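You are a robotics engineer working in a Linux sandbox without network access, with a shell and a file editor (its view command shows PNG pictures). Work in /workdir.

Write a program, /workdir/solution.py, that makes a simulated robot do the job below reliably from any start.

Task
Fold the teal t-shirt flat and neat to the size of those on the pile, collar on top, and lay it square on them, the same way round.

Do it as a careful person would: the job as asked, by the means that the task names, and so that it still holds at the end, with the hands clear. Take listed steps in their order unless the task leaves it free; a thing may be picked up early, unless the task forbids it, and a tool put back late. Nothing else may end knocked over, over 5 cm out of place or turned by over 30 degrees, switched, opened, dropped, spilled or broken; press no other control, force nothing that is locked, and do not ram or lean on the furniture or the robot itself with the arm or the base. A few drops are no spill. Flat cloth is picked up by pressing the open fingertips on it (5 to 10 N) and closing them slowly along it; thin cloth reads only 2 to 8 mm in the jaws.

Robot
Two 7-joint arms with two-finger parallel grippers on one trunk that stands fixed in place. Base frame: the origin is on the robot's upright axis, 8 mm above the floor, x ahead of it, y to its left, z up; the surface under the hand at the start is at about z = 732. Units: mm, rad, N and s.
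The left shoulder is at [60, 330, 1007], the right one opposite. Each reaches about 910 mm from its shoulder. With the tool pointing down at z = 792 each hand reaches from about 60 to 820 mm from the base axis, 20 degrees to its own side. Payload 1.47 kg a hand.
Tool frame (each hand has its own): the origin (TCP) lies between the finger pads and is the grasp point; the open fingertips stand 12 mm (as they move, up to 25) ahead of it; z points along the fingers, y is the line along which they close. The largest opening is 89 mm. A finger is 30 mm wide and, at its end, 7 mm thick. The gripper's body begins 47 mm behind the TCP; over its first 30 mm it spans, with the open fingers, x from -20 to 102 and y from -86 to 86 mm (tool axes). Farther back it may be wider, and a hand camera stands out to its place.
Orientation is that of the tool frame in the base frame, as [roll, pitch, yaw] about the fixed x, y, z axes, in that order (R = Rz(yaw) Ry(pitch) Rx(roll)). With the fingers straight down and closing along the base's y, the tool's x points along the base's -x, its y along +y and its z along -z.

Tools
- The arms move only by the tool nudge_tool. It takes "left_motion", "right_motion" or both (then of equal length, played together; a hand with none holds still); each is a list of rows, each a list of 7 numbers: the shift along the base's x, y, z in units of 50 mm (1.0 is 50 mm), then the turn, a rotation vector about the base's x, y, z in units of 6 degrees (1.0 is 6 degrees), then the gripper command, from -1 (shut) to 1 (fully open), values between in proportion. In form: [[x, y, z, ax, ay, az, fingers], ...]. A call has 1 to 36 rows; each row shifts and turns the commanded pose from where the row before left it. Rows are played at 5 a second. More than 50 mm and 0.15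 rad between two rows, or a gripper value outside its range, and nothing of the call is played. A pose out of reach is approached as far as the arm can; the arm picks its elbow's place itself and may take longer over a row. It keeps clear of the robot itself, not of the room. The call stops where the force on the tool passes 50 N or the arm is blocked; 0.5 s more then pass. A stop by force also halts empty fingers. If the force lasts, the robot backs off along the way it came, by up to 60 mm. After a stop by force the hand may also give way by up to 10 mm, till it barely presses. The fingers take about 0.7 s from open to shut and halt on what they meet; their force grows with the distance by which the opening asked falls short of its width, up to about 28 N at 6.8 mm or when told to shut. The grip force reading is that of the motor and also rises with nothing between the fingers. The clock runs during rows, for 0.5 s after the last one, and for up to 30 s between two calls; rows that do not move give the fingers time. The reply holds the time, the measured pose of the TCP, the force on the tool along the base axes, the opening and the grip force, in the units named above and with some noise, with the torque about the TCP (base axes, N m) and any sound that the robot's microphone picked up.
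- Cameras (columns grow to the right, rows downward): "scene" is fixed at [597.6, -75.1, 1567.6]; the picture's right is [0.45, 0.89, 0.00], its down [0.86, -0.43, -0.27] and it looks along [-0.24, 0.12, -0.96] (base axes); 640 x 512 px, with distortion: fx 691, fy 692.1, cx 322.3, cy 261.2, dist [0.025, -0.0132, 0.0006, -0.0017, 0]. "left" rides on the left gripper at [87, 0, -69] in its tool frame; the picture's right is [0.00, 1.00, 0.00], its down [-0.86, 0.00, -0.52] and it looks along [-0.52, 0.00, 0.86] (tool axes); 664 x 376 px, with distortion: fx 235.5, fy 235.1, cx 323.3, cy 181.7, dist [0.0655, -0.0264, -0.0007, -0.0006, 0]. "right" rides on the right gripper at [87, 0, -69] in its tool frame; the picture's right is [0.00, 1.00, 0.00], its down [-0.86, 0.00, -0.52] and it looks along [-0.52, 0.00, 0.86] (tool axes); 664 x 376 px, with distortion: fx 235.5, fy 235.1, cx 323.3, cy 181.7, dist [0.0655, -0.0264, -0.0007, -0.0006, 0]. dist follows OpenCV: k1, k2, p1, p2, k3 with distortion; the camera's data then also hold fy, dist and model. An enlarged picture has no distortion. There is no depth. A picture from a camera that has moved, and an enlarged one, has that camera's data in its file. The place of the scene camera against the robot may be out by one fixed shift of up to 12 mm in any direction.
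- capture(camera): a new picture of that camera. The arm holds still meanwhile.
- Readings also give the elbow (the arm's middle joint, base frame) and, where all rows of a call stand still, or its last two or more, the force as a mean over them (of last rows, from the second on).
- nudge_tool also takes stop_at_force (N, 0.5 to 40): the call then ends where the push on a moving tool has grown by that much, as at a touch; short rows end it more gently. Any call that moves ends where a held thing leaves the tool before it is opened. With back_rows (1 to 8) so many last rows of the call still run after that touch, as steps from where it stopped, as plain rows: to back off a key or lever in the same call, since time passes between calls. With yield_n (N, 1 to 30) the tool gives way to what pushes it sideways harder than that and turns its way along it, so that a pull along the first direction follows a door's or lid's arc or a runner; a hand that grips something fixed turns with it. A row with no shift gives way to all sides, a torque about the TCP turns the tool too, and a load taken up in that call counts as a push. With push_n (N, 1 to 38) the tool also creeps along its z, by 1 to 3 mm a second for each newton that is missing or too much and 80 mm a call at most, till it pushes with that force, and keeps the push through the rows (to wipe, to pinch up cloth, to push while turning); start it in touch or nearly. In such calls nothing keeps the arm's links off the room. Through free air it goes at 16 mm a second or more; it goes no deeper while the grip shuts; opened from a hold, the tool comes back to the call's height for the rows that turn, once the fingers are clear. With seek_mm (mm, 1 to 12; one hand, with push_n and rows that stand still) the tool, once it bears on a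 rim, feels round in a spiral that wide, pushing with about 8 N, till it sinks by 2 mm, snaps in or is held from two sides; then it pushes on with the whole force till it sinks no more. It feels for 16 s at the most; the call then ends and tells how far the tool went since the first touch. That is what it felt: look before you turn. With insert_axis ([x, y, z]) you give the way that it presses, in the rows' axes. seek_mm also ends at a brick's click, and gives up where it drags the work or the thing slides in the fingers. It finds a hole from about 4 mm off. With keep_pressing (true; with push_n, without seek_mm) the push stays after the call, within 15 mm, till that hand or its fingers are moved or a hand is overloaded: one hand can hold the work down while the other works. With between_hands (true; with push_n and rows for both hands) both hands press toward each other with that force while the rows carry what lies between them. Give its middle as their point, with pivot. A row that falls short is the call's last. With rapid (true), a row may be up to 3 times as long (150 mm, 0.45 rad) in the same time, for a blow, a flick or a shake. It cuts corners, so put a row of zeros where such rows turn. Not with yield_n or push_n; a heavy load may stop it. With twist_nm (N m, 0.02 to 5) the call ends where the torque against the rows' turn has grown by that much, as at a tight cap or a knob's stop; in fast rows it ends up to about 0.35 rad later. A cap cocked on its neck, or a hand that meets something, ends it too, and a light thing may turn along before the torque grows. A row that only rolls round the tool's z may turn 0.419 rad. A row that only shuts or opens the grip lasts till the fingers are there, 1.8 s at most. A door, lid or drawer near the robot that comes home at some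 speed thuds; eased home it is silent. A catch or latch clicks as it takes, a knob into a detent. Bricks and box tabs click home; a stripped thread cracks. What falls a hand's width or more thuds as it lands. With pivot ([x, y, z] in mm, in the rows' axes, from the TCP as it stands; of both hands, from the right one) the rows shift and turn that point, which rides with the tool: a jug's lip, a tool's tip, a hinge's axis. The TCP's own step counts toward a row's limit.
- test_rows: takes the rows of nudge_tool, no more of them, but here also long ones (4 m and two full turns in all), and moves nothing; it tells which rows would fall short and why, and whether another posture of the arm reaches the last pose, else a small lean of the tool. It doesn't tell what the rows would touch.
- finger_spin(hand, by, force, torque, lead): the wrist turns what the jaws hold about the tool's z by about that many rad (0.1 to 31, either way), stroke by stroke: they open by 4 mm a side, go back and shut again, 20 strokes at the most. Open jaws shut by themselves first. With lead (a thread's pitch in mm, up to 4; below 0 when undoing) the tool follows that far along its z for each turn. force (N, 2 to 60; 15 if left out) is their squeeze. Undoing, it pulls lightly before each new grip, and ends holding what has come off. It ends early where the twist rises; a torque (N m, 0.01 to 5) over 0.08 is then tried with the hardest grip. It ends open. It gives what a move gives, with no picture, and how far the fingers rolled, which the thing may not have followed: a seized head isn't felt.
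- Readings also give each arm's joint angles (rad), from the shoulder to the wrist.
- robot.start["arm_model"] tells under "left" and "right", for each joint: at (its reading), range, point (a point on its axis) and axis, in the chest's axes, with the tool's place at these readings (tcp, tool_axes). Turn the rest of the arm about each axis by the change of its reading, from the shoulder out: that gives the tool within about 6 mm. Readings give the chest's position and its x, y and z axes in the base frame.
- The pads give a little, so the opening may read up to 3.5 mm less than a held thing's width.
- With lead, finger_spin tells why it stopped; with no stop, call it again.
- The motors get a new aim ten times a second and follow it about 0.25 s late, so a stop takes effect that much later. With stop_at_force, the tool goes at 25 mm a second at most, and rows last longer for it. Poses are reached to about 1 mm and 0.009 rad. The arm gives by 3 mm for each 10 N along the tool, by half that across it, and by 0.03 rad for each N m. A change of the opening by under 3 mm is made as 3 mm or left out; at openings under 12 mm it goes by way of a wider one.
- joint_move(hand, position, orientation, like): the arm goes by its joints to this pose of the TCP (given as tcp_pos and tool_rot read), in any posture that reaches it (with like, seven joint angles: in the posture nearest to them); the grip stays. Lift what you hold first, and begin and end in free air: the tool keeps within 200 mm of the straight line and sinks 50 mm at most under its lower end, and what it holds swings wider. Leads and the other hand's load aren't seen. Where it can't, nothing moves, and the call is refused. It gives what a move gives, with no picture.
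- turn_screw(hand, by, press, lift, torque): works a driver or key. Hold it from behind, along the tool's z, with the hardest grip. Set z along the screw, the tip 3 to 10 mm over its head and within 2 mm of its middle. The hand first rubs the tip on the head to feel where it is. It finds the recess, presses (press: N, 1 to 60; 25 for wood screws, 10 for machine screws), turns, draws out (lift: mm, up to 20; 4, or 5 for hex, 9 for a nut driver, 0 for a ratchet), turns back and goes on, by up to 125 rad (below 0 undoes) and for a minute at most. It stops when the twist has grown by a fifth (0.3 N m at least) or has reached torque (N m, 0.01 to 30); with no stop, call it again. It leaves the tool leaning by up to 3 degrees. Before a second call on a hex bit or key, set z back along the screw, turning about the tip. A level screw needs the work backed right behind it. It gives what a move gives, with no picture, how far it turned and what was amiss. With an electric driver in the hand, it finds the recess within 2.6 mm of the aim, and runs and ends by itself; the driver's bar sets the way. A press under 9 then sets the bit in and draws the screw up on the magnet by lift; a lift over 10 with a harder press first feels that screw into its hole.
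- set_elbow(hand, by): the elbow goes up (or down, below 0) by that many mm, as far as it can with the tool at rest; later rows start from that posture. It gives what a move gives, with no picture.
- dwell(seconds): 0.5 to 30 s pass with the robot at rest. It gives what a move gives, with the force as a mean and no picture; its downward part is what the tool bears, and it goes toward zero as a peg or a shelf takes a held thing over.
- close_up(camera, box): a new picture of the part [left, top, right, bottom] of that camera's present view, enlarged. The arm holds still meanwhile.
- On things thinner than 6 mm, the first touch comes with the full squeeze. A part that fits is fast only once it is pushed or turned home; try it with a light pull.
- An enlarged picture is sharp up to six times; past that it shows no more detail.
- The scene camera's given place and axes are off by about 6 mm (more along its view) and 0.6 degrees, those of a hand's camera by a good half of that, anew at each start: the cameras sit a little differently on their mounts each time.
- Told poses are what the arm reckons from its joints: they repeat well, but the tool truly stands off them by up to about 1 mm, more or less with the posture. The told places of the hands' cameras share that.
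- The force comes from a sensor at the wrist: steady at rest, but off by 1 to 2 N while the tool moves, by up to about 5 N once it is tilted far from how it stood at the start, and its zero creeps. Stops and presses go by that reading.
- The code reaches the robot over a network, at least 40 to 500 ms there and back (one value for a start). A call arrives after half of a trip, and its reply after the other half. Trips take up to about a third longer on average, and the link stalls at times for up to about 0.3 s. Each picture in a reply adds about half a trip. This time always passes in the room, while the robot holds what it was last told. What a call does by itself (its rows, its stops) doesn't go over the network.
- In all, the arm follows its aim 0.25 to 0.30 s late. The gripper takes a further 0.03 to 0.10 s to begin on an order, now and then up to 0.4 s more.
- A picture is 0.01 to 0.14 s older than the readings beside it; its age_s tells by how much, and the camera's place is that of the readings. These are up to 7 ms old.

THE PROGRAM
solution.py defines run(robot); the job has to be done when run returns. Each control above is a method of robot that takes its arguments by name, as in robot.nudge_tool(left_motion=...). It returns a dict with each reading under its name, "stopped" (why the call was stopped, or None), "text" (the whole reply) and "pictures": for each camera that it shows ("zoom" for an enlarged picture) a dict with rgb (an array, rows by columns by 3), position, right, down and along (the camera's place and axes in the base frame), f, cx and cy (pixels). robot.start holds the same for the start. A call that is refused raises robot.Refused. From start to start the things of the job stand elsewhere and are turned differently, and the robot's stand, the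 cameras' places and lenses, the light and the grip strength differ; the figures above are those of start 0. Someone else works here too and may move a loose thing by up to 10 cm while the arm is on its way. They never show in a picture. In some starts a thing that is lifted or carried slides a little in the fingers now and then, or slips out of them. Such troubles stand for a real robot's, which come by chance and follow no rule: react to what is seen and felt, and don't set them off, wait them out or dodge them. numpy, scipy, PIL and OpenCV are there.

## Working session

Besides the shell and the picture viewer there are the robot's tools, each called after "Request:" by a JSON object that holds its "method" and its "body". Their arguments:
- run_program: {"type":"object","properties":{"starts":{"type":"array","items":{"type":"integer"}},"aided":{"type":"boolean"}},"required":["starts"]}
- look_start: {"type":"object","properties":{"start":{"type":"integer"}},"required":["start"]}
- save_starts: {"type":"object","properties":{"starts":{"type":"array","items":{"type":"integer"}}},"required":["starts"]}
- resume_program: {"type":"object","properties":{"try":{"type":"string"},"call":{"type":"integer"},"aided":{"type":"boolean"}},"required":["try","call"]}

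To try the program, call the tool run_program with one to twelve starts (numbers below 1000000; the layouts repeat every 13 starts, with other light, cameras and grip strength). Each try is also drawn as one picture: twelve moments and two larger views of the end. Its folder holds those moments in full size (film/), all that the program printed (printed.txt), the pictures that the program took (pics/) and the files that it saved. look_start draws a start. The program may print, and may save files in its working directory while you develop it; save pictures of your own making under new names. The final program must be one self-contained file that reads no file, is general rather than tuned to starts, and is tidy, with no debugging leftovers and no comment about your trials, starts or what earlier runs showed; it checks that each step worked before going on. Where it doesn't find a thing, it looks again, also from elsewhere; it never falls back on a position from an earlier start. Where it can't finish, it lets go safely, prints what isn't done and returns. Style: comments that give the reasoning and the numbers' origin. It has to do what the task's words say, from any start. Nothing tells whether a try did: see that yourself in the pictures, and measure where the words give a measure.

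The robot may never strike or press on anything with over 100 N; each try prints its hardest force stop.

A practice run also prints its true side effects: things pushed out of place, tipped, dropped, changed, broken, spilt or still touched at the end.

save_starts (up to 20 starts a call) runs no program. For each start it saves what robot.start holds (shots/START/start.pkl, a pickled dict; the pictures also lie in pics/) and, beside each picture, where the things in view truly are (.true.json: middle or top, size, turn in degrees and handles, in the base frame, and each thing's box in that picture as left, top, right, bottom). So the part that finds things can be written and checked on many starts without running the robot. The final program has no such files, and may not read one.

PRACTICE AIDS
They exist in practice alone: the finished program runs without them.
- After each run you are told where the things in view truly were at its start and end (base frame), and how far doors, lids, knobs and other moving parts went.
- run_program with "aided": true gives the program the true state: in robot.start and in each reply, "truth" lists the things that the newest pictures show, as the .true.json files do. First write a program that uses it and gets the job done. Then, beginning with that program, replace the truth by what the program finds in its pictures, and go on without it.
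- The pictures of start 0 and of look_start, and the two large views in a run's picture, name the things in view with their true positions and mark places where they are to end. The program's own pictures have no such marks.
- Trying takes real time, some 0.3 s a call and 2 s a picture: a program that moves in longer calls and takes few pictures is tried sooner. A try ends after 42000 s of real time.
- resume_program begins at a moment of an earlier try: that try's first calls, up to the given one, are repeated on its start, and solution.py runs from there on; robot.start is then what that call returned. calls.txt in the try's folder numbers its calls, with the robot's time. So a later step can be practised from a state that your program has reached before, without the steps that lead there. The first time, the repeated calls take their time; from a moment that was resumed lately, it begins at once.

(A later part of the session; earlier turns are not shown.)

```bash
cd /workdir && cat src/40_bench.py
```

```text
# ------------------------------------------------------------------ the bench

class Grip:
    """A pinch: the pose with the jaws open, the pose with them shut, and the held spot in tool axes."""

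    def __init__(self, hand, start, shut, spot, strain):
        self.hand, self.start, self.shut, self.strain = hand, start, shut, strain
        self.place, self.z = spot[:2], spot[2]
        self.spot = (spot - shut.point) @ shut.rot

    def pose(self, spot, turned):
        """The pose that brings the held spot there, with the tool turned from how it took hold."""
        rot = turned @ self.shut.rot
        return Pose(spot - rot @ self.spot, rot, 0)


class Bench:
    """The table, the pile on it, and the plain things the hands do there."""

    def __init__(self, robot):
        self.robot = robot
        self.arms = Arms(robot)
        self.hands = HANDS      # those that reach the table
        self.z = 750.0          # the usual height of a table, till it is seen and felt
        self.pile_height = 42.0  # likewise for a pile of two shirts
        self.where = None       # the shirt's last known place
        self.pile = None        # the frame of the pile's top shirt
        self.plan = None        # the grid for these two maps of distances:
        self.on_table = self.off_pile = None

    def at(self, place, height):
        return np.array([place[0], place[1], self.z + height])

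    def go(self, path, **options):
        stopped = self.arms.go(path, **options)
        if stopped:
            raise Setback(stopped)

    # Finding things

    def survey(self):
        """Finds the shirt, the table's height and edges, and the pile."""
        arms = self.arms
        first = {camera: balanced(picture) for camera, picture in self.robot.start["pictures"].items()}
        pictures = [dict(first[hand], clear=arms.clear_of_fingers(hand, first[hand])) for hand in HANDS]
        self.search(first.values())
        self.hands = tuple(hand for hand in HANDS if norm(self.where - arms.shoulder[hand][:2]) < 1000)
        if not self.hands:
            raise GiveUp("the shirt is out of reach")
        self.settle(self.viewpoints(self.where))
        near = [arms.picture(hand) for hand in self.hands]
        if len(near) == 1:
            near.append(self.look_beside(250 if self.hands == ("left",) else -250))
        # Two sight lines to the heap give a first height, close enough to start feeling for the table.
        heap = meeting_point([p["position"] for p in near], [rays(p, middle_pixel(shirt_pixels(p)))[0] for p in near])
        log('heap', heap) #D
        self.where, self.z = heap[:2], heap[2]
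        self.map_table(pictures + near)
        self.spot_pile(near)
        self.feel_table(Sight(near, self.where, self.z))
        for aside in (0, -300, 300):
            if aside:
                near.append(self.look_beside(aside))
            self.map_table(pictures + near)
            if self.spot_pile(near) and self.measure_pile():
                break
        else:
            raise GiveUp("there is no pile of folded shirts in view")
        self.pile_height = self.feel(self.nearer(self.pile.origin), self.pile.origin, self.pile_height) + 2 - self.z
        show('table', self.plan, self.plan.lay(near[-1], self.z, near[-1]['rgb'])[0], [self.table_edge, self.pile.place(FOLDED)]) #D

    def nearer(self, place):
        return min(self.hands, key=lambda hand: norm(place - self.arms.shoulder[hand][:2]))

    def look_down(self, place, height=520):
        """One picture from straight above a place."""
        hand = self.nearer(place)
        self.arms.go([(self.viewpoints(place, hand, height), BRISK)])
        return self.arms.picture(hand)

    def look_beside(self, left):
        return self.look_down(self.where + left * leftward(unit(self.where)))

    def search(self, pictures=()):
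        """Finds the shirt roughly: in these pictures, or else by looking all round the robot."""
        around = (self.look_down(620 * direction(angle)) for angle in np.radians((0, -45, -90, -20, 20, 45, 90)))
        for picture in itertools.chain(sorted(pictures, key=lambda p: -shirt_pixels(p).sum()), around):
            pixels = shirt_pixels(picture)
            if pixels.sum() > 1500:  # half of the heap, from 0.7 m
                self.where = on_plane(picture, middle_pixel(pixels), self.z)[0]
                return
        raise GiveUp("there is no teal shirt in view")

    def settle(self, poses):
        """Takes the arms to these poses in their easiest posture. One may have to wait for the other."""
        waiting = list(poses)
        for hand in 2 * waiting:
            if hand in waiting:
                try:
                    self.arms.swing_to(hand, poses[hand])
                    waiting.remove(hand)
                except self.robot.Refused:
                    continue
        if waiting:
            self.arms.go([(poses, BRISK)])

    def map_table(self, pictures):
        self.plan = plan = Top(self.where, 900, 5.0)
        seen = np.zeros((plan.size, plan.size), bool)
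        for picture in pictures:
            shirt = shirt_pixels(picture)
            if shirt.sum() > 1500:
                patch = grown(table_pixels(picture["rgb"], shirt, picture["clear"]), 3)  # blur ate the rim
                seen |= plan.lay(picture, self.z, patch.astype(np.float32))[0] > 0.5
        if not seen.any():
            raise GiveUp("the shirt does not lie on a table")
        self.table_edge = cv2.convexHull(plan.outline(seen).astype(np.float32))[:, 0]
        self.on_table = plan.depth(plan.fill(self.table_edge))
        self.off_pile = np.full(seen.shape, 999.0)

    def pile_colour(self, top, picture):
        """Where a picture shows the pile's top shirt. Its outline is that of its rounded edges, 10 mm down."""
        _, printed = cloth_score(picture["rgb"])
        colour = coloured(picture["rgb"]) & ~grown(printed, 3) & picture["clear"]
        return ((top.lay(picture, self.z + self.pile_height - 10, colour.astype(np.float32))[0] > 0.5)
                & (self.plan.read(self.on_table, top.xy) > -30))

    def spot_pile(self, pictures):
        """Finds the pile roughly: the largest patch on the table that has a strong colour but is not the shirt."""
        pile = largest(opened(np.any([self.pile_colour(self.plan, picture) for picture in pictures], 0), 4))
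        if pile.any():
            self.pile = Frame(self.plan.point(middle_pixel(pile)), 0)
            self.off_pile = -self.plan.depth(pile)
        return pile.any()

    def measure_pile(self):
        """Measures the pile from straight above, where its height does not shift its outline."""
        place = self.pile.origin
        for height in (380, 520, 380, 450):
            top = Top(place, 320, 2.0)
            mask = self.pile_colour(top, self.look_down(place, height))
            mask &= grown(largest(opened(mask, 12)), 12)
            if not mask.any():
                continue
            pile, miss = fit_folded(top.outline(grown(mask, 2)))  # shade hides its outer 4 mm
            place = pile.origin
            log('pile', pile.origin, np.degrees(wrap(pile.angle)), miss, np.ptp(pile.own(top.outline(mask)), axis=0), _DBG.get('pile')) #D
            if miss < 5:
                self.pile, self.off_pile = pile, -self.plan.depth(self.plan.fill(pile.place(FOLDED)))
                return True
        return False

    def pile_moved(self, picture, margin):
        """Whether a picture shows the pile beyond its known outline, or bare table within it."""
        top = Top(self.pile.origin, 260, 4.0)
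        colour = opened(self.pile_colour(top, picture), 3)
        shown = picture["clear"] & ~grown(cloth_score(picture["rgb"])[0] > TEAL, 6) & (picture["rgb"].min(2) > 90)
        bare = ~colour & (top.lay(picture, self.z + self.pile_height - 10, shown.astype(np.float32))[0] > 0.99)
        off = self.plan.read(self.off_pile, top.xy)
        beyond = ndimage.binary_propagation(colour & (off < 0), mask=colour) & (off > margin)
        log('pile moved?', top.area(beyond), top.area(bare & (off < -margin))) #D
        return top.area(beyond | bare & (off < -margin)) > 1000  # a strip of 5 mm along one side

    def feel(self, hand, place, height):
        """Touches what the pictures put at about this height; returns its true z."""
        above = self.arms.eased(hand, Pose(self.at(place, height + 40), tool(bearing(self.arms.outward(hand, place))), 18))
        high = self.arms.eased(hand, above.moved(100 * UP))
        self.go([({hand: high}, BRISK), ({hand: above}, 30)])
        if not self.arms.go([({hand: above.moved(-100 * UP)}, 3)], stop_at_force=4):
            raise GiveUp("the table is not where the pictures put it")
        z = self.arms.measured(hand).lowest()
        log('felt', self.z + height, z) #D
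        self.go([({hand: high}, CARRY)])
        return z

    def feel_table(self, sight):
        """Finds the table's height by touching a bare place."""
        places = self.plan.xy[::4, ::4].reshape(-1, 2)
        room = np.minimum(self.room(places), cKDTree(sight.top.xy[sight.mask][::7]).query(places)[0])
        hand = self.hands[0]
        cost = (norm(places - self.arms.aim[hand].point[:2]) + 50 * self.arms.lean_needed(hand, places, self.z)
                + 20 * np.maximum(130 - room, 0))
        self.z = self.feel(hand, places[np.argmin(cost)], 0)
        self.arms.floor = self.z + 110  # a wrist's radius, and room for the pile under it

    def room(self, places):
        """Distance from the table's edge or the pile, whichever is nearer."""
        return np.minimum(self.plan.read(self.on_table, places), self.plan.read(self.off_pile, places) - 20)

    def ground(self, place):
        return self.pile_height if self.plan.read(self.off_pile, place) < 0 else 0

    def aside(self, busy, places):
        """The pose, by hand, that keeps an idle hand out of the way while the busy ones work at these places."""
        poses = {}
        for hand in set(self.hands) - set(busy):
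            side = 1 if hand == "left" else -1
            point = self.at((420, side * max(np.max(side * np.asarray(places)[:, 1]) + 350, 330)), 400)
            poses[hand] = self.arms.eased(hand, Pose(point, tool(bearing(self.arms.outward(hand, point)), 0.3), WIDE))
        return poses

    def viewpoints(self, place, only=None, height=520):
        """Poses that look at a place: from both sides, or with only one hand from straight above."""
        hands = [only] if only else self.hands
        views = self.aside(hands, [place])
        for hand in hands:
            eye = place + (len(hands) - 1) * np.array([-40, 200 if hand == "left" else -200])
            views[hand] = self.arms.viewpoint(hand, self.at(eye, height), self.at(place, 0))
        return views

    def look(self, height=4, only=None):
        """Looks at the shirt, whose edges lie at about this height, till all of it is in view."""
        sight = None
        for _ in range(3):
            views = self.viewpoints(self.where, only)
            if any(norm(self.arms.aim[hand].point - pose.point) > 50 for hand, pose in views.items()):
                self.arms.go([(views, BRISK)])
            self.settle({hand: pose for hand, pose in views.items() if self.arms.cramped(hand)})
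            pictures = {hand: self.arms.picture(hand) for hand in ([only] if only else self.hands)}
            try:
                sight = Sight(pictures.values(), self.where, self.z + height)
            except Setback:
                self.search()
                continue
            self.where = sight.centre
            if sight.whole:
                break
        if sight is None:
            raise GiveUp("the shirt is not on the table")
        record(self, sight, list(pictures.values())[0], only or self.hands[0], height) #D
        if not only and self.pile_moved(pictures[self.nearer(self.pile.origin)], 30):
            self.measure_pile()
        return sight

    # Taking hold and letting go

    def hands_for(self, a, b):
        """Which hand takes which of two places so that the arms do not cross."""
        return min((HANDS, HANDS[::-1]), key=lambda hands: sum(
            norm(place - self.arms.shoulder[hand][:2]) for hand, place in zip(hands, (a, b))))

    def abreast(self, left, right):
        """1 if hands at these places stand side by side, 0 if one is behind the other, below 0 if crossed."""
        ahead = sum(direction(bearing((left + right) / 2 - self.arms.shoulder[hand][:2])) for hand in HANDS)
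        return np.sin(bearing(left - right) - bearing(ahead))

    def effort(self, *places):
        """The lean, in degrees, that it takes to get a hand to each of one or two places, with the arms uncrossed."""
        efforts = []
        for hands in itertools.permutations(self.hands, len(places)):
            at = dict(zip(hands, places))
            crossed = len(at) == 2 and self.abreast(at["left"], at["right"]) < -0.6
            leans = np.array([self.arms.lean_needed(hand, place, self.z) for hand, place in at.items()])
            nearness = np.array([300 - norm(place - self.arms.shoulder[hand][:2]) for hand, place in at.items()])
            efforts.append(999 * crossed + np.sum(leans + np.clip(6 * (leans - 34), 0, 300) + np.maximum(nearness, 0) / 2, 0))
        return np.min(efforts, 0)

    def grips(self, place, across, opening, slack, sweep=True, rake=0.0, hands=None):
        """The ways to pinch at place, shutting along `across` or up to slack (rad) off it.

        With sweep, one finger stays at the place and the other comes to it, moving along `across`;
        rake lifts the first of them, for thick cloth. Far places need a lean. The tool leans only
        about its closing line, so that both fingertips still meet the table."""
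        found = []
        for hand in hands or self.hands:
            if self.plan.read(self.on_table, place) < 5 or self.arms.lean_needed(hand, place, self.z) > 90:
                continue
            outward, spot = bearing(self.arms.outward(hand, place)), self.at(place, self.ground(place))
            own = []
            for flip, off in itertools.product((0, np.pi), np.linspace(-slack, slack, 7)):
                heading = wrap(bearing(leftward(across)) + flip + off - outward)
                if abs(heading) > WRIST_TURN:
                    continue
                closing = direction(bearing(across) + off)
                for lean in np.radians(np.arange(-18, 49, 6)):
                    rot = swing(closing, rake) @ tool(outward + heading, lean)
                    # A leaning finger touches with its rear corner, so that is what goes to the place.
                    ahead = 0.7 * FINGER_HALF * np.clip(lean / 0.35, -1, 1) * direction(outward + heading)
                    shut = Pose(self.at(place + ahead, 0), rot, 0).resting(spot[2])
                    travel = sweep * opening / 2 * rot[:, 1] * np.sign(rot[:2, 1] @ closing)
                    start = shut.moved(-travel, opening).resting(spot[2])
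                    if self.arms.reaches(hand, start) and (spot[2] > self.z or self.clear_of_pile(start)):
                        own.append(Grip(hand, start, shut, spot, abs(lean) + abs(off) + abs(heading) / 20))
            found += sorted(own, key=lambda grip: grip.strain)[:24]
        return found

    def clear_of_pile(self, pose):
        fingers = np.array([(x, y * (pose.opening / 2 + thick), z) for x in (-FINGER_HALF, FINGER_HALF)
                            for y in (-1, 1) for thick, z in ((7, 0), (20, -self.pile_height))])
        # The shirts under the top one stick out by up to 14 mm.
        return self.plan.read(self.off_pile, pose.point[:2] + fingers @ pose.rot[:2].T).min() > 16

    def edge_grips(self, edge, inward, bite, slack=0.8, **options):
        """The ways to take an edge: one finger holds the cloth down, the other turns the edge up against it."""
        return self.grips(edge + bite * inward, inward, bite + 10, slack, **options)

    def held(self, grip, place, height, turned=STRAIGHT):
        """The pose that holds the pinched spot there, leant as reach demands, with the camera off the table."""
        pose = grip.pose(self.at(place, height), turned)
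        dip = np.arcsin(-pose.rot[2, 0]) - 0.4
        if dip > 0:
            pose.rot = swing(unit(pose.rot[:2, 0]), dip) @ pose.rot
        pose = grip.pose(self.at(place, height), self.arms.eased(grip.hand, pose).rot @ grip.shut.rot.T)
        ground = self.ground(place)
        return pose.resting(max(pose.lowest(), self.z + max(min(height, ground + 12), ground)))

    def twisted(self, grip, place, angle):
        """The tool's turn about the upright by this angle, or as far as the wrist follows at that place."""
        heading = wrap(bearing(grip.shut.rot[:, 0]) - bearing(self.arms.outward(grip.hand, place)))
        return turn(UP, np.clip(heading + angle, -WRIST_TURN, WRIST_TURN) - heading)

    def choose(self, spots, route, tests=8):
        """The easiest grips on one or two spots that can follow a route, with the poses along it.

        route(spot's number, grip) gives the (place, height, turn of the tool) to pass."""
        arms = self.arms

        def able(number, grips):
            for grip in grips:
                steps = route(number, grip)
                poses = [self.held(grip, *step) for step in steps]
                if all(arms.stretch(grip.hand, pose) < arms.span + 8 for pose in poses):
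                    eased = max(norm(turn_between(step[2] @ grip.shut.rot, pose.rot)) for step, pose in zip(steps, poses))
                    yield grip.strain + 0.7 * eased + (arms.stretch(grip.hand, grip.shut) / 900) ** 2, grip, poses

        choices = []
        for choice in itertools.product(*itertools.starmap(able, enumerate(spots))):
            costs, grips, poses = zip(*choice)
            gap = np.inf
            if len(grips) == 2:
                gap = 0 if grips[0].hand == grips[1].hand else min(a.gap(b) for a, b in zip(*poses))
            if gap > HAND_GAP:
                steps = [{grip.hand: pose for grip, pose in zip(grips, step)} for step in zip(*poses)]
                choices.append((sum(costs) + 3 / gap, {grip.hand: grip for grip in grips}, steps))
        refused = []
        for cost, grips, steps in sorted(choices, key=lambda choice: choice[0]):
            # When the same hands have failed at the same spots again and again, the others get their turn.
            if refused.count(list(grips)) >= tests:
                continue
            path = self.approach(grips, steps) + [({hand: grip.start for hand, grip in grips.items()}, CARRY)]
            path += [(step, CARRY) for step in steps]
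            if arms.hands_clear(path + self.rise(steps[-1])):
                if arms.can(path):
                    log('grips', cost, [(h, int(np.degrees(bearing(g.shut.rot[:, 0]))), int(np.degrees(np.arcsin(np.clip(g.shut.rot[2, 0], -1, 1)))), int(np.degrees(np.arccos(np.clip(-steps[-1][h].rot[2, 2], -1, 1))))) for h, g in grips.items()]) #D
                    return grips, steps
                refused.append(list(grips))
        log('no way', [len(s) for s in spots], len(choices), len(refused)) #D
        raise OutOfReach("the hands cannot get to the cloth there")

    def drawn_back(self, hand, pose, height):
        """A pose above this one and nearer to the hand's own shoulder, where it is not under the other arm."""
        return self.arms.eased(hand, pose.moved(np.append(-0.5 * height * self.arms.outward(hand, pose.point), height)))

    def approach(self, grips, steps):
        """The path that brings the open jaws to just above the cloth, and an idle hand out of the way."""
        high = {hand: self.drawn_back(hand, grip.start, 85) for hand, grip in grips.items()}
        high.update(self.aside(grips, [self.where] + [pose.point[:2] for step in steps for pose in step.values()]))
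        return [(high, BRISK), ({hand: grip.start.moved(24 * UP) for hand, grip in grips.items()}, 40)]

    def pinch(self, grips, steps, heap=False, layers=0.0, deeper=0.0):
        """Presses the open fingertips on the cloth and shuts them along it, rising by `layers` at the end."""
        arms = self.arms
        path = self.approach(grips, steps)
        # Flat cloth is pressed with about 7 N when the fingertips are sent to the level of the table top.
        level = dict.fromkeys(grips, -0.5 - deeper)

        def pressed(hands):
            return {hand: grips[hand].start.moved(level[hand] * UP) for hand in hands}

        if heap:  # its thickness is unknown and has to be felt
            self.go(path)
            path, feeling = [], list(grips)
            while feeling and (stopped := arms.go([(pressed(feeling), 5)], stop_at_force=5)):
                for hand in list(feeling):
                    height = arms.aim[hand].lowest() - grips[hand].z
                    if f"{OTHER[hand]} hand" not in stopped or height < 3:
                        level[hand] = max(height - 2.5, -1.5)
                        feeling.remove(hand)
        path.append((pressed(grips), 8.2))
        for share in (0.25, 0.5, 0.75, 1, 1):
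            rise = layers * max(2 * share - 1, 0)
            path.append(({hand: grip.start.towards(grip.shut, share).resting(grip.z + level[hand] + rise)
                          for hand, grip in grips.items()}, 20))
        self.go(path)
        self.check_hold(grips)

    def check_hold(self, hands):
        for hand in hands:
            if not self.arms.holds(hand):
                raise Setback(f"the {hand} hand has no cloth")

    def release(self, poses, outwards, stroke, opening=26):
        """The legs that undo a pinch: the outer finger draws off, the inner one strokes the edge flat."""
        ajar, off = {}, {}
        for (hand, pose), outward in zip(poses.items(), outwards):
            aside = opening / 2 * pose.rot[:, 1] * np.sign(pose.rot[:2, 1] @ outward)
            ajar[hand] = self.arms.eased(hand, pose.moved(aside, opening)).resting(pose.lowest())
            off[hand] = self.arms.eased(hand, ajar[hand].moved(np.append(stroke * outward, 0))).resting(pose.lowest())
        return [(ajar, 12), (off, 12)] + self.rise(off)

    def rise(self, poses):
        above = {hand: self.arms.eased(hand, pose.moved(50 * UP)) for hand, pose in poses.items()}
        back = {hand: self.drawn_back(hand, pose, 60) for hand, pose in above.items()}
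        return [(above, 26), (back, BRISK), (self.viewpoints(self.where), BRISK)]

    def free_place(self, near, radius, cost):
        """The place with this much room round it that is nearest, counting cost(places) as distance."""
        places = self.plan.xy[::2, ::2].reshape(-1, 2)
        return places[np.argmin(norm(places - near) + 10 * np.maximum(radius - self.room(places), 0) + cost(places))]

    def slide(self, sight, goal, twist):
        """Lays one hand's open fingertips on the folded shirt, slides it to the goal and turns it there."""
        arms = self.arms
        options = []
        for hand, by in itertools.product(self.hands, (twist, twist - np.sign(twist) * 2 * np.pi)):
            first = bearing(arms.outward(hand, goal)) - by / 2
            places = np.linspace(sight.centre, goal, 3)[[0, 1, 2, 2, 2, 2, 2]]
            poses = [Pose(self.at(place, 0), tool(first + by * share), WIDE)
                     for place, share in zip(places, (0, 0, 0, 0.25, 0.5, 0.75, 1))]
            options.append((abs(by) + max(arms.stretch(hand, pose) for pose in poses) / 100, hand, poses))
        for _, hand, poses in sorted(options, key=lambda option: option[0]):
            path = [({hand: poses[0].resting(self.z + 140), **self.aside([hand], [sight.centre, goal])}, BRISK),
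                    ({hand: poses[0].resting(self.z + 30)}, 35)]
            if arms.can(path + [({hand: pose.resting(self.z + 8)}, 20) for pose in poses]):
                break
        else:
            raise OutOfReach("no hand can turn the shirt where it lies")
        self.go(path)
        # The pads grip cloth far better than the table does, so a light touch takes all of it along.
        arms.go([({hand: poses[0].resting(self.z + 1)}, 4)], stop_at_force=3.5)
        level = arms.aim[hand].lowest()
        self.where = goal
        log('spin', hand, sight.centre, goal, level - self.z) #D
        self.go([({hand: pose.resting(level)}, 20) for pose in poses[1:]] + self.rise({hand: poses[-1].resting(level)}))
        _DBG['name'] = 'spun' #D

    def let_go(self):
        """Sets down what is held, on free table in easy reach, opens the hands and takes them up."""
        arms = self.arms
        now = {hand: arms.aim[hand] for hand in self.hands}
        holding = [hand for hand in now if arms.holds(hand) and now[hand].point[2] > self.z + 130]
        if holding:
            middle = np.mean([now[hand].point[:2] for hand in holding], 0)
            goal = self.free_place(middle, 240, lambda places: 10 * sum(
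                arms.lean_needed(hand, places + offset, self.z) for hand in now for offset in (0, now[hand].point[:2] - middle)))
            over = {hand: arms.eased(hand, pose.moved(np.append(goal - middle, 0))) for hand, pose in now.items()}
            arms.go([(over, CARRY), ({hand: arms.eased(hand, over[hand].resting(self.z + 70)) for hand in holding}, 35)])
            self.where = goal
        ajar = {hand: arms.aim[hand].moved(3 * UP, max(arms.aim[hand].opening, 35)) for hand in now}
        above = {hand: self.drawn_back(hand, pose, max(self.z + 180 - pose.point[2], 0)) for hand, pose in ajar.items()}
        arms.go([(ajar, 25), (above, 35)])
        views = self.viewpoints(self.where)
        arms.go([(views, BRISK)])
        self.settle(views)
```

```bash
cd /workdir && cat src/10_see.py src/30_shirt.py; cat dev/b3.sh dev/ed.py dev/S.sh dev/bx.sh src/80_x.py
```

```text
# ------------------------------------------------------------------- pictures

def project(picture, points):
    """Pixels of base-frame points; far outside the picture for points that it cannot show."""
    rel = np.asarray(points, np.float32) - np.float32(picture["position"])
    depth = rel @ np.float32(picture["along"])
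    x, y = (np.clip(rel @ np.float32(picture[axis]) / np.maximum(depth, 1), -5, 5) for axis in ("right", "down"))
    k1, k2, p1, p2, k3 = (float(k) for k in picture.get("dist", np.zeros(5)))
    r2 = x * x + y * y
    gain = 1 + r2 * (k1 + r2 * (k2 + r2 * k3))
    u = picture["cx"] + picture["f"] * (x * gain + 2 * p1 * x * y + p2 * (r2 + 2 * x * x))
    v = picture["cy"] + picture.get("fy", picture["f"]) * (y * gain + p1 * (r2 + 2 * y * y) + 2 * p2 * x * y)
    pixels = np.stack([u, v], -1).astype(np.float32)
    pixels[(depth < 1) | (gain < 0.9)] = -1e4  # past the picture's corners the lens model folds back
    return pixels


def rays(picture, pixels):
    """Base-frame directions of sight through pixels."""
    matrix = np.array([[picture["f"], 0, picture["cx"]],
                       [0, picture.get("fy", picture["f"]), picture["cy"]], [0, 0, 1]])
    flat = cv2.undistortPoints(np.array(pixels, float).reshape(-1, 1, 2), matrix,
                               np.array(picture.get("dist", np.zeros(5)), float))[:, 0]
    return flat @ np.array([picture["right"], picture["down"]]) + picture["along"]


def on_plane(picture, pixels, z):
    """Where the sight lines through pixels meet the level plane at height z."""
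    sight = rays(picture, pixels)
    eye = np.asarray(picture["position"])
    return (eye + sight * ((z - eye[2]) / np.minimum(sight[:, 2:], -1e-3)))[:, :2]


def meeting_point(eyes, sights):
    """The point nearest to several sight lines."""
    across = [np.eye(3) - np.outer(unit(s), unit(s)) for s in sights]
    return np.linalg.lstsq(sum(across), sum(a @ e for a, e in zip(across, eyes)), rcond=None)[0]


def balanced(picture):
    """The picture without its colour cast, judged by its bright greyish pixels (the table top)."""
    pixels = picture["rgb"][::4, ::4].reshape(-1, 3).astype(np.float32)
    bright = pixels.max(1)
    grey = (np.ptp(pixels, axis=1) < 0.22 * bright) & (bright > 90) & (bright < 250)
    if grey.mean() < 0.03:
        return picture
    cast = np.median(pixels[grey] / pixels[grey].mean(1, keepdims=True), 0)
    return dict(picture, rgb=np.clip(picture["rgb"] / cast + 0.5, 0, 255).astype(np.uint8))


def tealness(rgb):
    """How far red falls short of green and blue: about 0.5 on teal, 0 on grey, in any light."""
    red, green, blue = cv2.split(cv2.GaussianBlur(rgb, (3, 3), 0.7).astype(np.float32))
    score = (np.minimum(green, blue) - red) / (np.maximum(green, blue) + 8)
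    return np.where((blue > 0.6 * green) & (blue < 1.35 * green), score, 0)


TEAL = 0.2  # a pixel that is half shirt and half (brighter) table scores about this


def disc(radius):
    return cv2.getStructuringElement(cv2.MORPH_ELLIPSE, (2 * int(radius) + 1,) * 2)


def opened(mask, radius):
    return cv2.morphologyEx(mask.astype(np.uint8), cv2.MORPH_OPEN, disc(radius)) > 0


def grown(mask, radius):
    return cv2.dilate(mask.astype(np.uint8), disc(radius)) > 0


def largest(mask):
    count, labels, stats, _ = cv2.connectedComponentsWithStats(mask.astype(np.uint8))
    return labels == 1 + np.argmax(stats[1:, cv2.CC_STAT_AREA]) if count > 1 else mask.astype(bool)


def middle_pixel(mask):
    return np.argwhere(mask).mean(0)[::-1]


def shirt_pixels(picture):
    return largest(opened(tealness(picture["rgb"]) > TEAL, 2))


class Top:
    """A square grid on a level plane, on which pictures are laid as if seen from straight above."""

    def __init__(self, centre, half, pitch):
        self.pitch = pitch
        self.size = int(2 * half / pitch)
        self.origin = np.asarray(centre[:2], float) - half
        steps = np.arange(self.size, dtype=np.float32)
        self.xy = self.point(np.stack(np.meshgrid(steps, steps), -1)).astype(np.float32)

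    def point(self, pixel):
        return self.origin + np.asarray(pixel) * self.pitch

    def pixel(self, point):
        return (np.asarray(point) - self.origin) / self.pitch

    def lay(self, picture, z, *images):
        pixels = project(picture, np.dstack([self.xy, np.full(self.xy.shape[:2], z, np.float32)]))
        return [cv2.remap(image, pixels, None, cv2.INTER_LINEAR) for image in images]

    def read(self, image, points):
        index = np.clip(np.rint(self.pixel(points)).astype(int), 0, self.size - 1)
        return image[index[..., 1], index[..., 0]]

    def fill(self, polygon):
        mask = np.zeros((self.size, self.size), np.uint8)
        cv2.fillPoly(mask, [np.rint(self.pixel(polygon) * 16).astype(np.int32)], 1, shift=4)
        return mask > 0

    def outline(self, mask):
        """The mask's outer edge, anticlockwise as seen from above."""
        found = cv2.findContours(mask.astype(np.uint8), cv2.RETR_EXTERNAL, cv2.CHAIN_APPROX_NONE)[0]
        edge = max(found, key=cv2.contourArea)
        return self.point(edge[::1 if cv2.contourArea(edge, True) > 0 else -1, 0])

    def depth(self, mask):
        """Distance to the mask's edge in mm: above zero inside, below outside."""
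        inside, outside = (cv2.distanceTransform(m.astype(np.uint8), cv2.DIST_L2, 5) for m in (mask, ~mask))
        return np.where(mask, inside - 0.5, 0.5 - outside) * self.pitch

    def area(self, mask):
        return mask.sum() * self.pitch ** 2


def table_pixels(rgb, shirt, clear):
    """The smooth patch round the shirt that has the colour of the shirt's surroundings."""
    shade = np.log(cv2.GaussianBlur(rgb, (0, 0), 1.5).astype(np.float32) + 8)
    ring = grown(shirt, 22) & ~grown(shirt, 10) & clear
    if not ring.any():
        return ring
    change = shade - np.median(shade[ring], 0)
    light = change.mean(2)
    slope = np.hypot(*np.gradient(light))
    # Lamps and lens change the brightness across the top by far more than its tint, but slowly.
    alike = (norm(change - light[..., None]) < 0.06) & (np.abs(light) < 0.5) & (slope < 0.015) & clear
    labels = cv2.connectedComponents(opened(alike, 4).astype(np.uint8))[1]
    votes = np.bincount(labels[ring], minlength=2)[1:]
    return labels == 1 + np.argmax(votes) if votes.any() else np.zeros_like(ring)


# ------------------------------------------------------------------ the shirt

# A flat t-shirt's outline, in mm: across from its middle line, and along from the hem to the collar.
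HEM, ARMPIT, CUFF_LOW, CUFF_TOP, SHOULDER, NECK = np.array(
    [(155, 0), (156, 250), (195, 245), (240, 322), (145, 384), (47, 427)], float)
HALF_OUTLINE = np.array([HEM, ARMPIT, CUFF_LOW, CUFF_TOP, SHOULDER, NECK, (20, 414)])
MIRROR = np.array([-1.0, 1.0])
OUTLINE = np.vstack([HALF_OUTLINE, (HALF_OUTLINE * MIRROR)[::-1]])


def traced(polygon, step):
    """Evenly spaced points round a closed polygon."""
    ring = np.vstack([polygon, polygon[:1]])
    way = np.append(0, np.cumsum(norm(np.diff(ring, axis=0))))
    marks = np.arange(0, way[-1], step)
    return np.stack([np.interp(marks, way, ring[:, k]) for k in (0, 1)], -1)


TRACE = traced(OUTLINE, 8)
BODY_TRACE = TRACE[(TRACE[:, 1] >= SHOULDER[1]) | (TRACE[:, 1] < 220)]  # the sleeves lie too variously to count

# A folded shirt like those on the pile, about its middle. The hem lies level with the shoulders' corners.
WIDTH, LENGTH = 188.0, 229.0
CORNER = np.array([WIDTH / 2, np.interp(WIDTH / 2, (NECK[0], SHOULDER[0]), (NECK[1], SHOULDER[1]))])
HALF_FOLDED = np.array([(WIDTH / 2, NECK[1] - LENGTH), CORNER, *HALF_OUTLINE[-2:]]) - (0, NECK[1] - LENGTH / 2)
FOLDED = np.vstack([HALF_FOLDED, (HALF_FOLDED * MIRROR)[::-1]])


class Frame:
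    """A garment's own axes on the table: across, and along towards its collar."""

    def __init__(self, origin, angle):
        self.origin, self.angle = np.asarray(origin, float), angle
        self.along = direction(angle)
        self.across = -leftward(self.along)

    def way(self, own):
        return np.asarray(own) @ np.array([self.across, self.along])

    def place(self, own):
        return self.origin + self.way(own)

    def own(self, place):
        return (np.asarray(place) - self.origin) @ np.array([self.across, self.along]).T


def fit_outline(edge, model, frames):
    """Slides the model's points onto an edge from several first guesses: the best frame and its mean miss."""
    tree = cKDTree(edge)

    def slid(frame, limits):
        for limit in limits:
            miss, index = tree.query(frame.place(model))
            weight = 1 / (1 + (miss / limit) ** 2) ** 2
            own, seen = (np.average(points, 0, weight) for points in (model, edge[index]))
            m = ((model - own) * weight[:, None]).T @ (edge[index] - seen)
            angle = np.arctan2(m[0, 1] - m[1, 0], m[0, 0] + m[1, 1]) + np.pi / 2
            frame = Frame(seen - Frame((0, 0), angle).way(own), angle)
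        return frame, np.minimum(tree.query(frame.place(model))[0], 30).mean()

    best, _ = min((slid(frame, (60, 60, 40, 40, 25, 25, 15, 15)) for frame in frames), key=lambda result: result[1])
    return slid(best, np.linspace(30, 10, 40))


def fit_folded(edge):
    """The frame of a folded shirt with this outline, and the mean miss."""
    centre, _, angle = cv2.minAreaRect(edge.astype(np.float32))
    return fit_outline(edge, traced(FOLDED, 5), [Frame(centre, np.radians(angle + 90 * k)) for k in range(4)])


def coloured(rgb):
    """Pixels of a strong colour other than teal."""
    hsv = cv2.cvtColor(cv2.GaussianBlur(rgb, (3, 3), 0.7), cv2.COLOR_RGB2HSV)
    return (hsv[..., 1] > 105) & (hsv[..., 2] > 70) & (tealness(rgb) < TEAL / 2)


def cloth_score(rgb):
    """Like tealness, but the chest print counts as cloth too. Also marks the print."""
    score = tealness(rgb)
    teal = opened(score > TEAL, 1)
    within = np.zeros(score.shape, np.uint8)
    if teal.any():
        cv2.fillConvexPoly(within, cv2.convexHull(np.argwhere(teal & largest(grown(teal, 3)))[:, ::-1]), 1)
    red, green, blue = cv2.split(cv2.GaussianBlur(rgb, (3, 3), 0.7).astype(np.float32))
    # Yellow, and its blend with teal, lacks blue; the orange of the pile also lacks green.
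    yellow = np.where((within > 0) & (green > 0.76 * red), (green - blue) / (green + 8), 0)
    return np.maximum(score, yellow), (yellow > 0.4) & (red > 0.9 * green)


class Sight:
    """The shirt as seen from above: what one picture shows as cloth and no other as bare."""

    def __init__(self, pictures, centre, z, half=450):
        self.top = top = Top(centre, half, 2.0)
        score = np.full((top.size, top.size), np.inf, np.float32)
        printed = np.zeros(score.shape, bool)
        for picture in pictures:
            layers = np.dstack([*cloth_score(picture["rgb"]), picture["clear"]])
            cloth, colour, clear = cv2.split(top.lay(picture, z, layers.astype(np.float32))[0])
            score = np.where(clear > 0.99, np.minimum(score, cloth), score)
            printed |= colour > 0.5
        self.unseen = np.isinf(score)
        self.mask = ndimage.binary_fill_holes(largest(opened((score > TEAL) & ~self.unseen, 1)))
        self.area = top.area(self.mask)
        if self.area < 3000:
            raise Setback("the shirt is not in view")
        self.print_area = top.area(printed & ~grown(~self.mask, 3))
        self.edge = top.outline(self.mask)
        self.centre = top.point(middle_pixel(self.mask))
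        self.whole = (grown(self.mask, 2) & self.unseen).sum() < 15
        self.rgb = np.zeros((top.size, top.size, 3), np.uint8) #D
        for p in pictures: #D
            rgb, clear = top.lay(p, z, p['rgb'], p['clear'].astype(np.float32)); self.rgb[clear > 0.99] = rgb[clear > 0.99] #D

    def inward(self, place, radius=35):
        """From a place on the edge towards the cloth round it."""
        cloth = self.top.xy[self.mask]
        return unit(cloth[norm(cloth - place) < radius].mean(0) - place)

    def edge_along(self, place, way):
        """Where a line from a place on the cloth leaves it."""
        line = place + np.arange(0, 300)[:, None] * unit(way)
        return line[np.argmin(self.top.read(self.mask, line))]

    def reach(self, frame, way, low, high):
        """How far the outline reaches along one of the frame's axes, between two marks on the other."""
        own = frame.own(self.edge)
        other = own @ np.abs(way[::-1])
        return np.max(own[(other >= low) & (other <= high)] @ way, initial=-np.inf)

    def tips(self):
        """The corners of the outline, sharpest first, each with the share of cloth in a disc round it."""
        kernel = disc(30 / self.top.pitch).astype(np.float32)
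        share = self.top.read(cv2.filter2D(self.mask.astype(np.float32), -1, kernel / kernel.sum()), self.edge)
        found = []
        for k in np.argsort(share):
            if share[k] < 0.44 and all(norm(self.edge[k] - place) > 45 for place, _ in found):
                found.append((self.edge[k], share[k]))
        return found

    def neck(self):
        """The neck's frame, if the outline shows it: a shallow notch between two tips, on a line of symmetry."""
        hull = np.sort(cv2.convexHull(self.edge.astype(np.float32), returnPoints=False)[:, 0])
        best, neck = 0.835, None  # about the hollow of a shoulder, up to 83 % of a flat shirt mirrors onto itself
        for i, j in zip(hull, np.roll(hull, -1)):
            a, b = self.edge[[i, j]]
            half = norm(b - a) / 2
            if not 0.7 < half / NECK[0] < 1.3 or norm((a + b) / 2 - self.centre) < 178:
                continue
            chord = Frame((a + b) / 2, bearing(leftward(a - b)))
            notch = chord.own(np.roll(self.edge, -i, 0)[:(j - i) % len(self.edge)])
            depth = -notch[np.abs(notch[:, 0]) < 15, 1].mean()
            # 40 mm from the tips, flat shoulders have fallen away by 18 mm.
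            falls = [-self.reach(chord, (0, 1), u - 5, u + 5) for u in (half + 40, -half - 40)]
            axis = Frame(chord.origin, bearing(chord.origin - self.centre))
            symmetry = self.top.read(self.mask, axis.place(axis.own(self.top.xy[self.mask]) * MIRROR)).mean()
            if 4 < depth < 28 and 2 < min(falls) and max(falls) < 45 and symmetry > best:
                best, neck = symmetry, axis
        return neck

    def beside(self, neck, distance):
        """The places on the outline at this distance either side of the neck."""
        edge = np.roll(self.edge, -np.argmin(norm(self.edge - neck.origin)), 0)
        return edge[norm(edge - neck.origin) > distance][[0, -1]]


cd /workdir; dev/build.sh 00_head.py 05_dbg.py 10_see.py 20_arms.py 30_shirt.py 40_bench.py 50_job.py
def sub(f,a,b,n=1):
    s=open(f).read(); assert s.count(a)>=1,(f,a); open(f,'w').write(s.replace(a,b) if n==0 else s.replace(a,b,n))
def between(f,a,b,new):
    s=open(f).read(); i=s.index(a); j=s.index(b,i) if b else len(s); open(f,'w').write(s[:i]+new+s[j:])
A,B,J,SE,SH,H='src/20_arms.py','src/40_bench.py','src/50_job.py','src/10_see.py','src/30_shirt.py','src/00_head.py'
for d in $(ls -d /workdir/runs/$1_* | sort -V); do echo -n "== ${d##*start}: "; grep -E "\] (by|flat\?|setback|restart|size|placed|packet|no way)" $d/log.txt | sed -E 's/^\[[^]]*\] //; s/by corners/C/; s/by shoulders/S/; s/([0-9]{2,})\.[0-9]+/\1/g' | tr '\n' ';' | cut -c1-${2:-700}; echo; done
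cd /workdir; python3 dev/resume.py "$@"; dev/build.sh 00_head.py 05_dbg.py 10_see.py 20_arms.py 30_shirt.py 40_bench.py 50_job.py 70_resume.py 80_x.py

def snap(job, name, target, half=200, camera='scene'):
    p = job.robot.capture(camera=camera); note(p); p = p['pictures'][camera]
    c = project(p, np.array([target]))[0]; r = half * p['f'] / norm(target - p['position']); h, w = p['rgb'].shape[:2]
    box = [int(v) for v in (max(c[0]-1.3*r,0), max(c[1]-r,0), min(c[0]+1.3*r,w-1), min(c[1]+r,h-1))]
    if box[2] - box[0] > 20 and box[3] - box[1] > 20: p = job.robot.close_up(camera=camera, box=box); note(p); p = p['pictures']['zoom']
    _DBG['n'] += 1
    cv2.imwrite(f"z{_DBG['n']:02d}_{name}.jpg", p['rgb'][..., ::-1])
    log('truth', name, {k: v for k, v in (_DBG['truth'] or {}).items() if k not in ('name', 'box')})

def run(robot):
    self = resumed(robot); arms = self.arms
    def measure(angle):
        sight = self.look(10)
        packet, miss = fit_outline(sight.edge, traced(FOLDED, 5), [Frame(sight.centre, angle + d) for d in (-0.5, 0, 0.5)])
        log('packet', packet.origin, np.degrees(packet.angle), miss, np.ptp(packet.own(sight.edge), axis=0))
        return sight, packet
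    _DBG['name'] = 'packet'
    sight, packet = measure(np.pi)
    for force, by in V['spins']:
        hand = 'right'
        out = bearing(arms.outward(hand, sight.centre))
        h0 = out - by / 2
        pose = Pose(self.at(sight.centre, 0), tool(h0), WIDE).resting(self.z + 55)
        self.go([({hand: pose.moved(80 * UP), 'left': self.aside('left', [sight.centre])}, BRISK), ({hand: pose}, 30)])
        arms.go([({hand: pose.resting(self.z + 2)}, 5)], stop_at_force=force)
        p = arms.aim[hand]; log('pressed', p.lowest() - self.z)
        self.go([({hand: Pose(p.point, tool(h0 + by * k / 4), WIDE)}, 30) for k in range(1, 5)])
        snap(self, 'spun', p.point, 170, hand)
        self.go(self.rise({hand: arms.aim[hand]}))
        sight, packet = measure(packet.angle + by)
```

```bash
cd /workdir && grep -h '   !' runs/02[12]_*/log.txt | sed -E 's/^\[[^]]*\] //' | cut -c1-330 | sed -E 's/[0-9]+(\.[0-9]+)?/N/g' | sort | uniq -c | sort -rn | head -20; grep -B3 -A3 'out of reach' runs/022_start8/log.txt | cut -c1-260 | tail -30; grep -B3 -A3 'out of reach' runs/022_start10/log.txt | cut -c1-260 | tail -12
```

```text
    107    ! stopped in row N (right hand): the force on the tool changed by as much as was asked
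    102    ! stopped in row N (left hand): the force on the tool changed by as much as was asked
      9    ! stops so far: N, the hardest at N N
      6    ! right hand out of reach, approached as far as the arm can: row N (row N: joint N at its end (N is at the shoulder); short by N mm and N rad)
      2    ! right hand out of reach, approached as far as the arm can: row N (row N: the arm is stretched; short by N mm and N rad)
      1    ! stops so far: N, the hardest at N N / stopped in row N (right hand): the force on the tool passed its limit at N N (the readings are from after the stop)
      1    ! left hand out of reach, approached as far as the arm can: row N (row N: the arm would meet the other arm; short by N mm and N rad)
      1    ! left hand out of reach, approached as far as the arm can: row N (row N: the arm is stretched; short by N mm and N rad)
[ 1381 136.2 c56]   l 13 [770, 68, 755] w 2.5 F [-0.1  0.   0.1] q [ 0.9  1.2 -0.8  1.2  0.2  0.6  0.1]
[ 1421 140.3 c57]   r 12 [629, 23, 1107] w 88.7 F [-0.1  0.5 -0.6] q [ 0.7  1.  -1.5  0.6 -1.5 -1.4  2.9] SHORT [-12, 17, -25] 0.05
[ 1421 140.3 c57]   l 12 [636, 332, 1140] w 88.7 F [ 0.   0.  -0.2] q [ 1.  -0.1 -1.1  1.7  0.3  1.  -0. ]
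[ 1421 140.3 c57]    ! right hand out of reach, approached as far as the arm can: row 12 (row 12: the arm is stretched; short by 34.0 mm and 0.052 rad)
[ 1421 140.3 c57] setback an arm fell short
[ 1422 141.7 c58]   l 2 [636, 332, 1143] w 88.7 F [ 0.1 -0.2 -0.4] q [ 1.  -0.1 -1.1  1.7  0.3  1.  -0. ]
[ 1422 141.7 c58]   r 2 [627, 22, 1108] w 88.7 F [ 0.1  0.  -0.8] q [ 0.7  1.  -1.5  0.5 -1.5 -1.4  2.9]
[ 1423 142.8 c59]   l 1 [637, 331, 1140] w 88.7 F [-0.1 -0.2 -0.1] q [ 1.  -0.1 -1.1  1.8  0.3  1.  -0. ]
[ 1423 142.8 c59]   r 1 [627, 22, 1108] w 88.7 F [-0.3 -0.3 -0.5] q [ 0.7  1.  -1.5  0.6 -1.5 -1.4  2.9] SHORT [-14, 17, -24] 0.05
[ 1423 142.8 c59]    ! right hand out of reach, approached as far as the arm can: row 1 (row 1: the arm is stretched; short by 33.0 mm and 0.052 rad)
[ 1424 144.9 c60]   jm left [ 0.2 -0.1 -0.4  1.7  0.4  1.  -0.1]
[ 1428 149.9 c61]   jm right [ 0.5  0.1 -0.1  1.6  0.4  0.7 -0.2]
[ 1431 149.9 c63] look again 72112.0 0.0 True
[ 1367 116.7 c57]   r 16 [747, -258, 737] w 1.9 F [-0.2 -1.   3.6] q [ 0.5  0.9 -0.5  1.4  0.5  0.7 -0.2]
[ 1420 119.2 c58]   l 13 [486, -126, 778] w 2.2 F [ 0.4  0.2 -0.3] q [ 0.9  0.5 -0.1  1.9  0.6  0.4  0.3] SHORT [0, -56, 33] 0.14
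[ 1420 119.2 c58]   r 13 [748, -118, 814] w 1.9 F [ 0.2 -0.1 -0.3] q [ 0.6  1.  -0.3  1.1 -0.2  1.   0.6] SHORT [0, -117, 62] 0.24
[ 1420 119.2 c58]    ! left hand out of reach, approached as far as the arm can: row 7 (row 7: the arm would meet the other arm; short by 7.0 mm and 0.052 rad)
[ 1420 119.2 c58] setback an arm fell short
[ 1444 122.0 c59]   l 7 [441, -77, 912] w 34.8 F [ 0.1  0.2 -0.1] q [ 0.9  0.1 -0.2  2.1  0.4  0.6  0.5]
[ 1444 122.0 c59]   r 7 [702, -131, 913] w 34.8 F [0.2 0.1 0.1] q [ 0.7  0.7 -0.4  1.3 -0.3  1.1  0.6]
```

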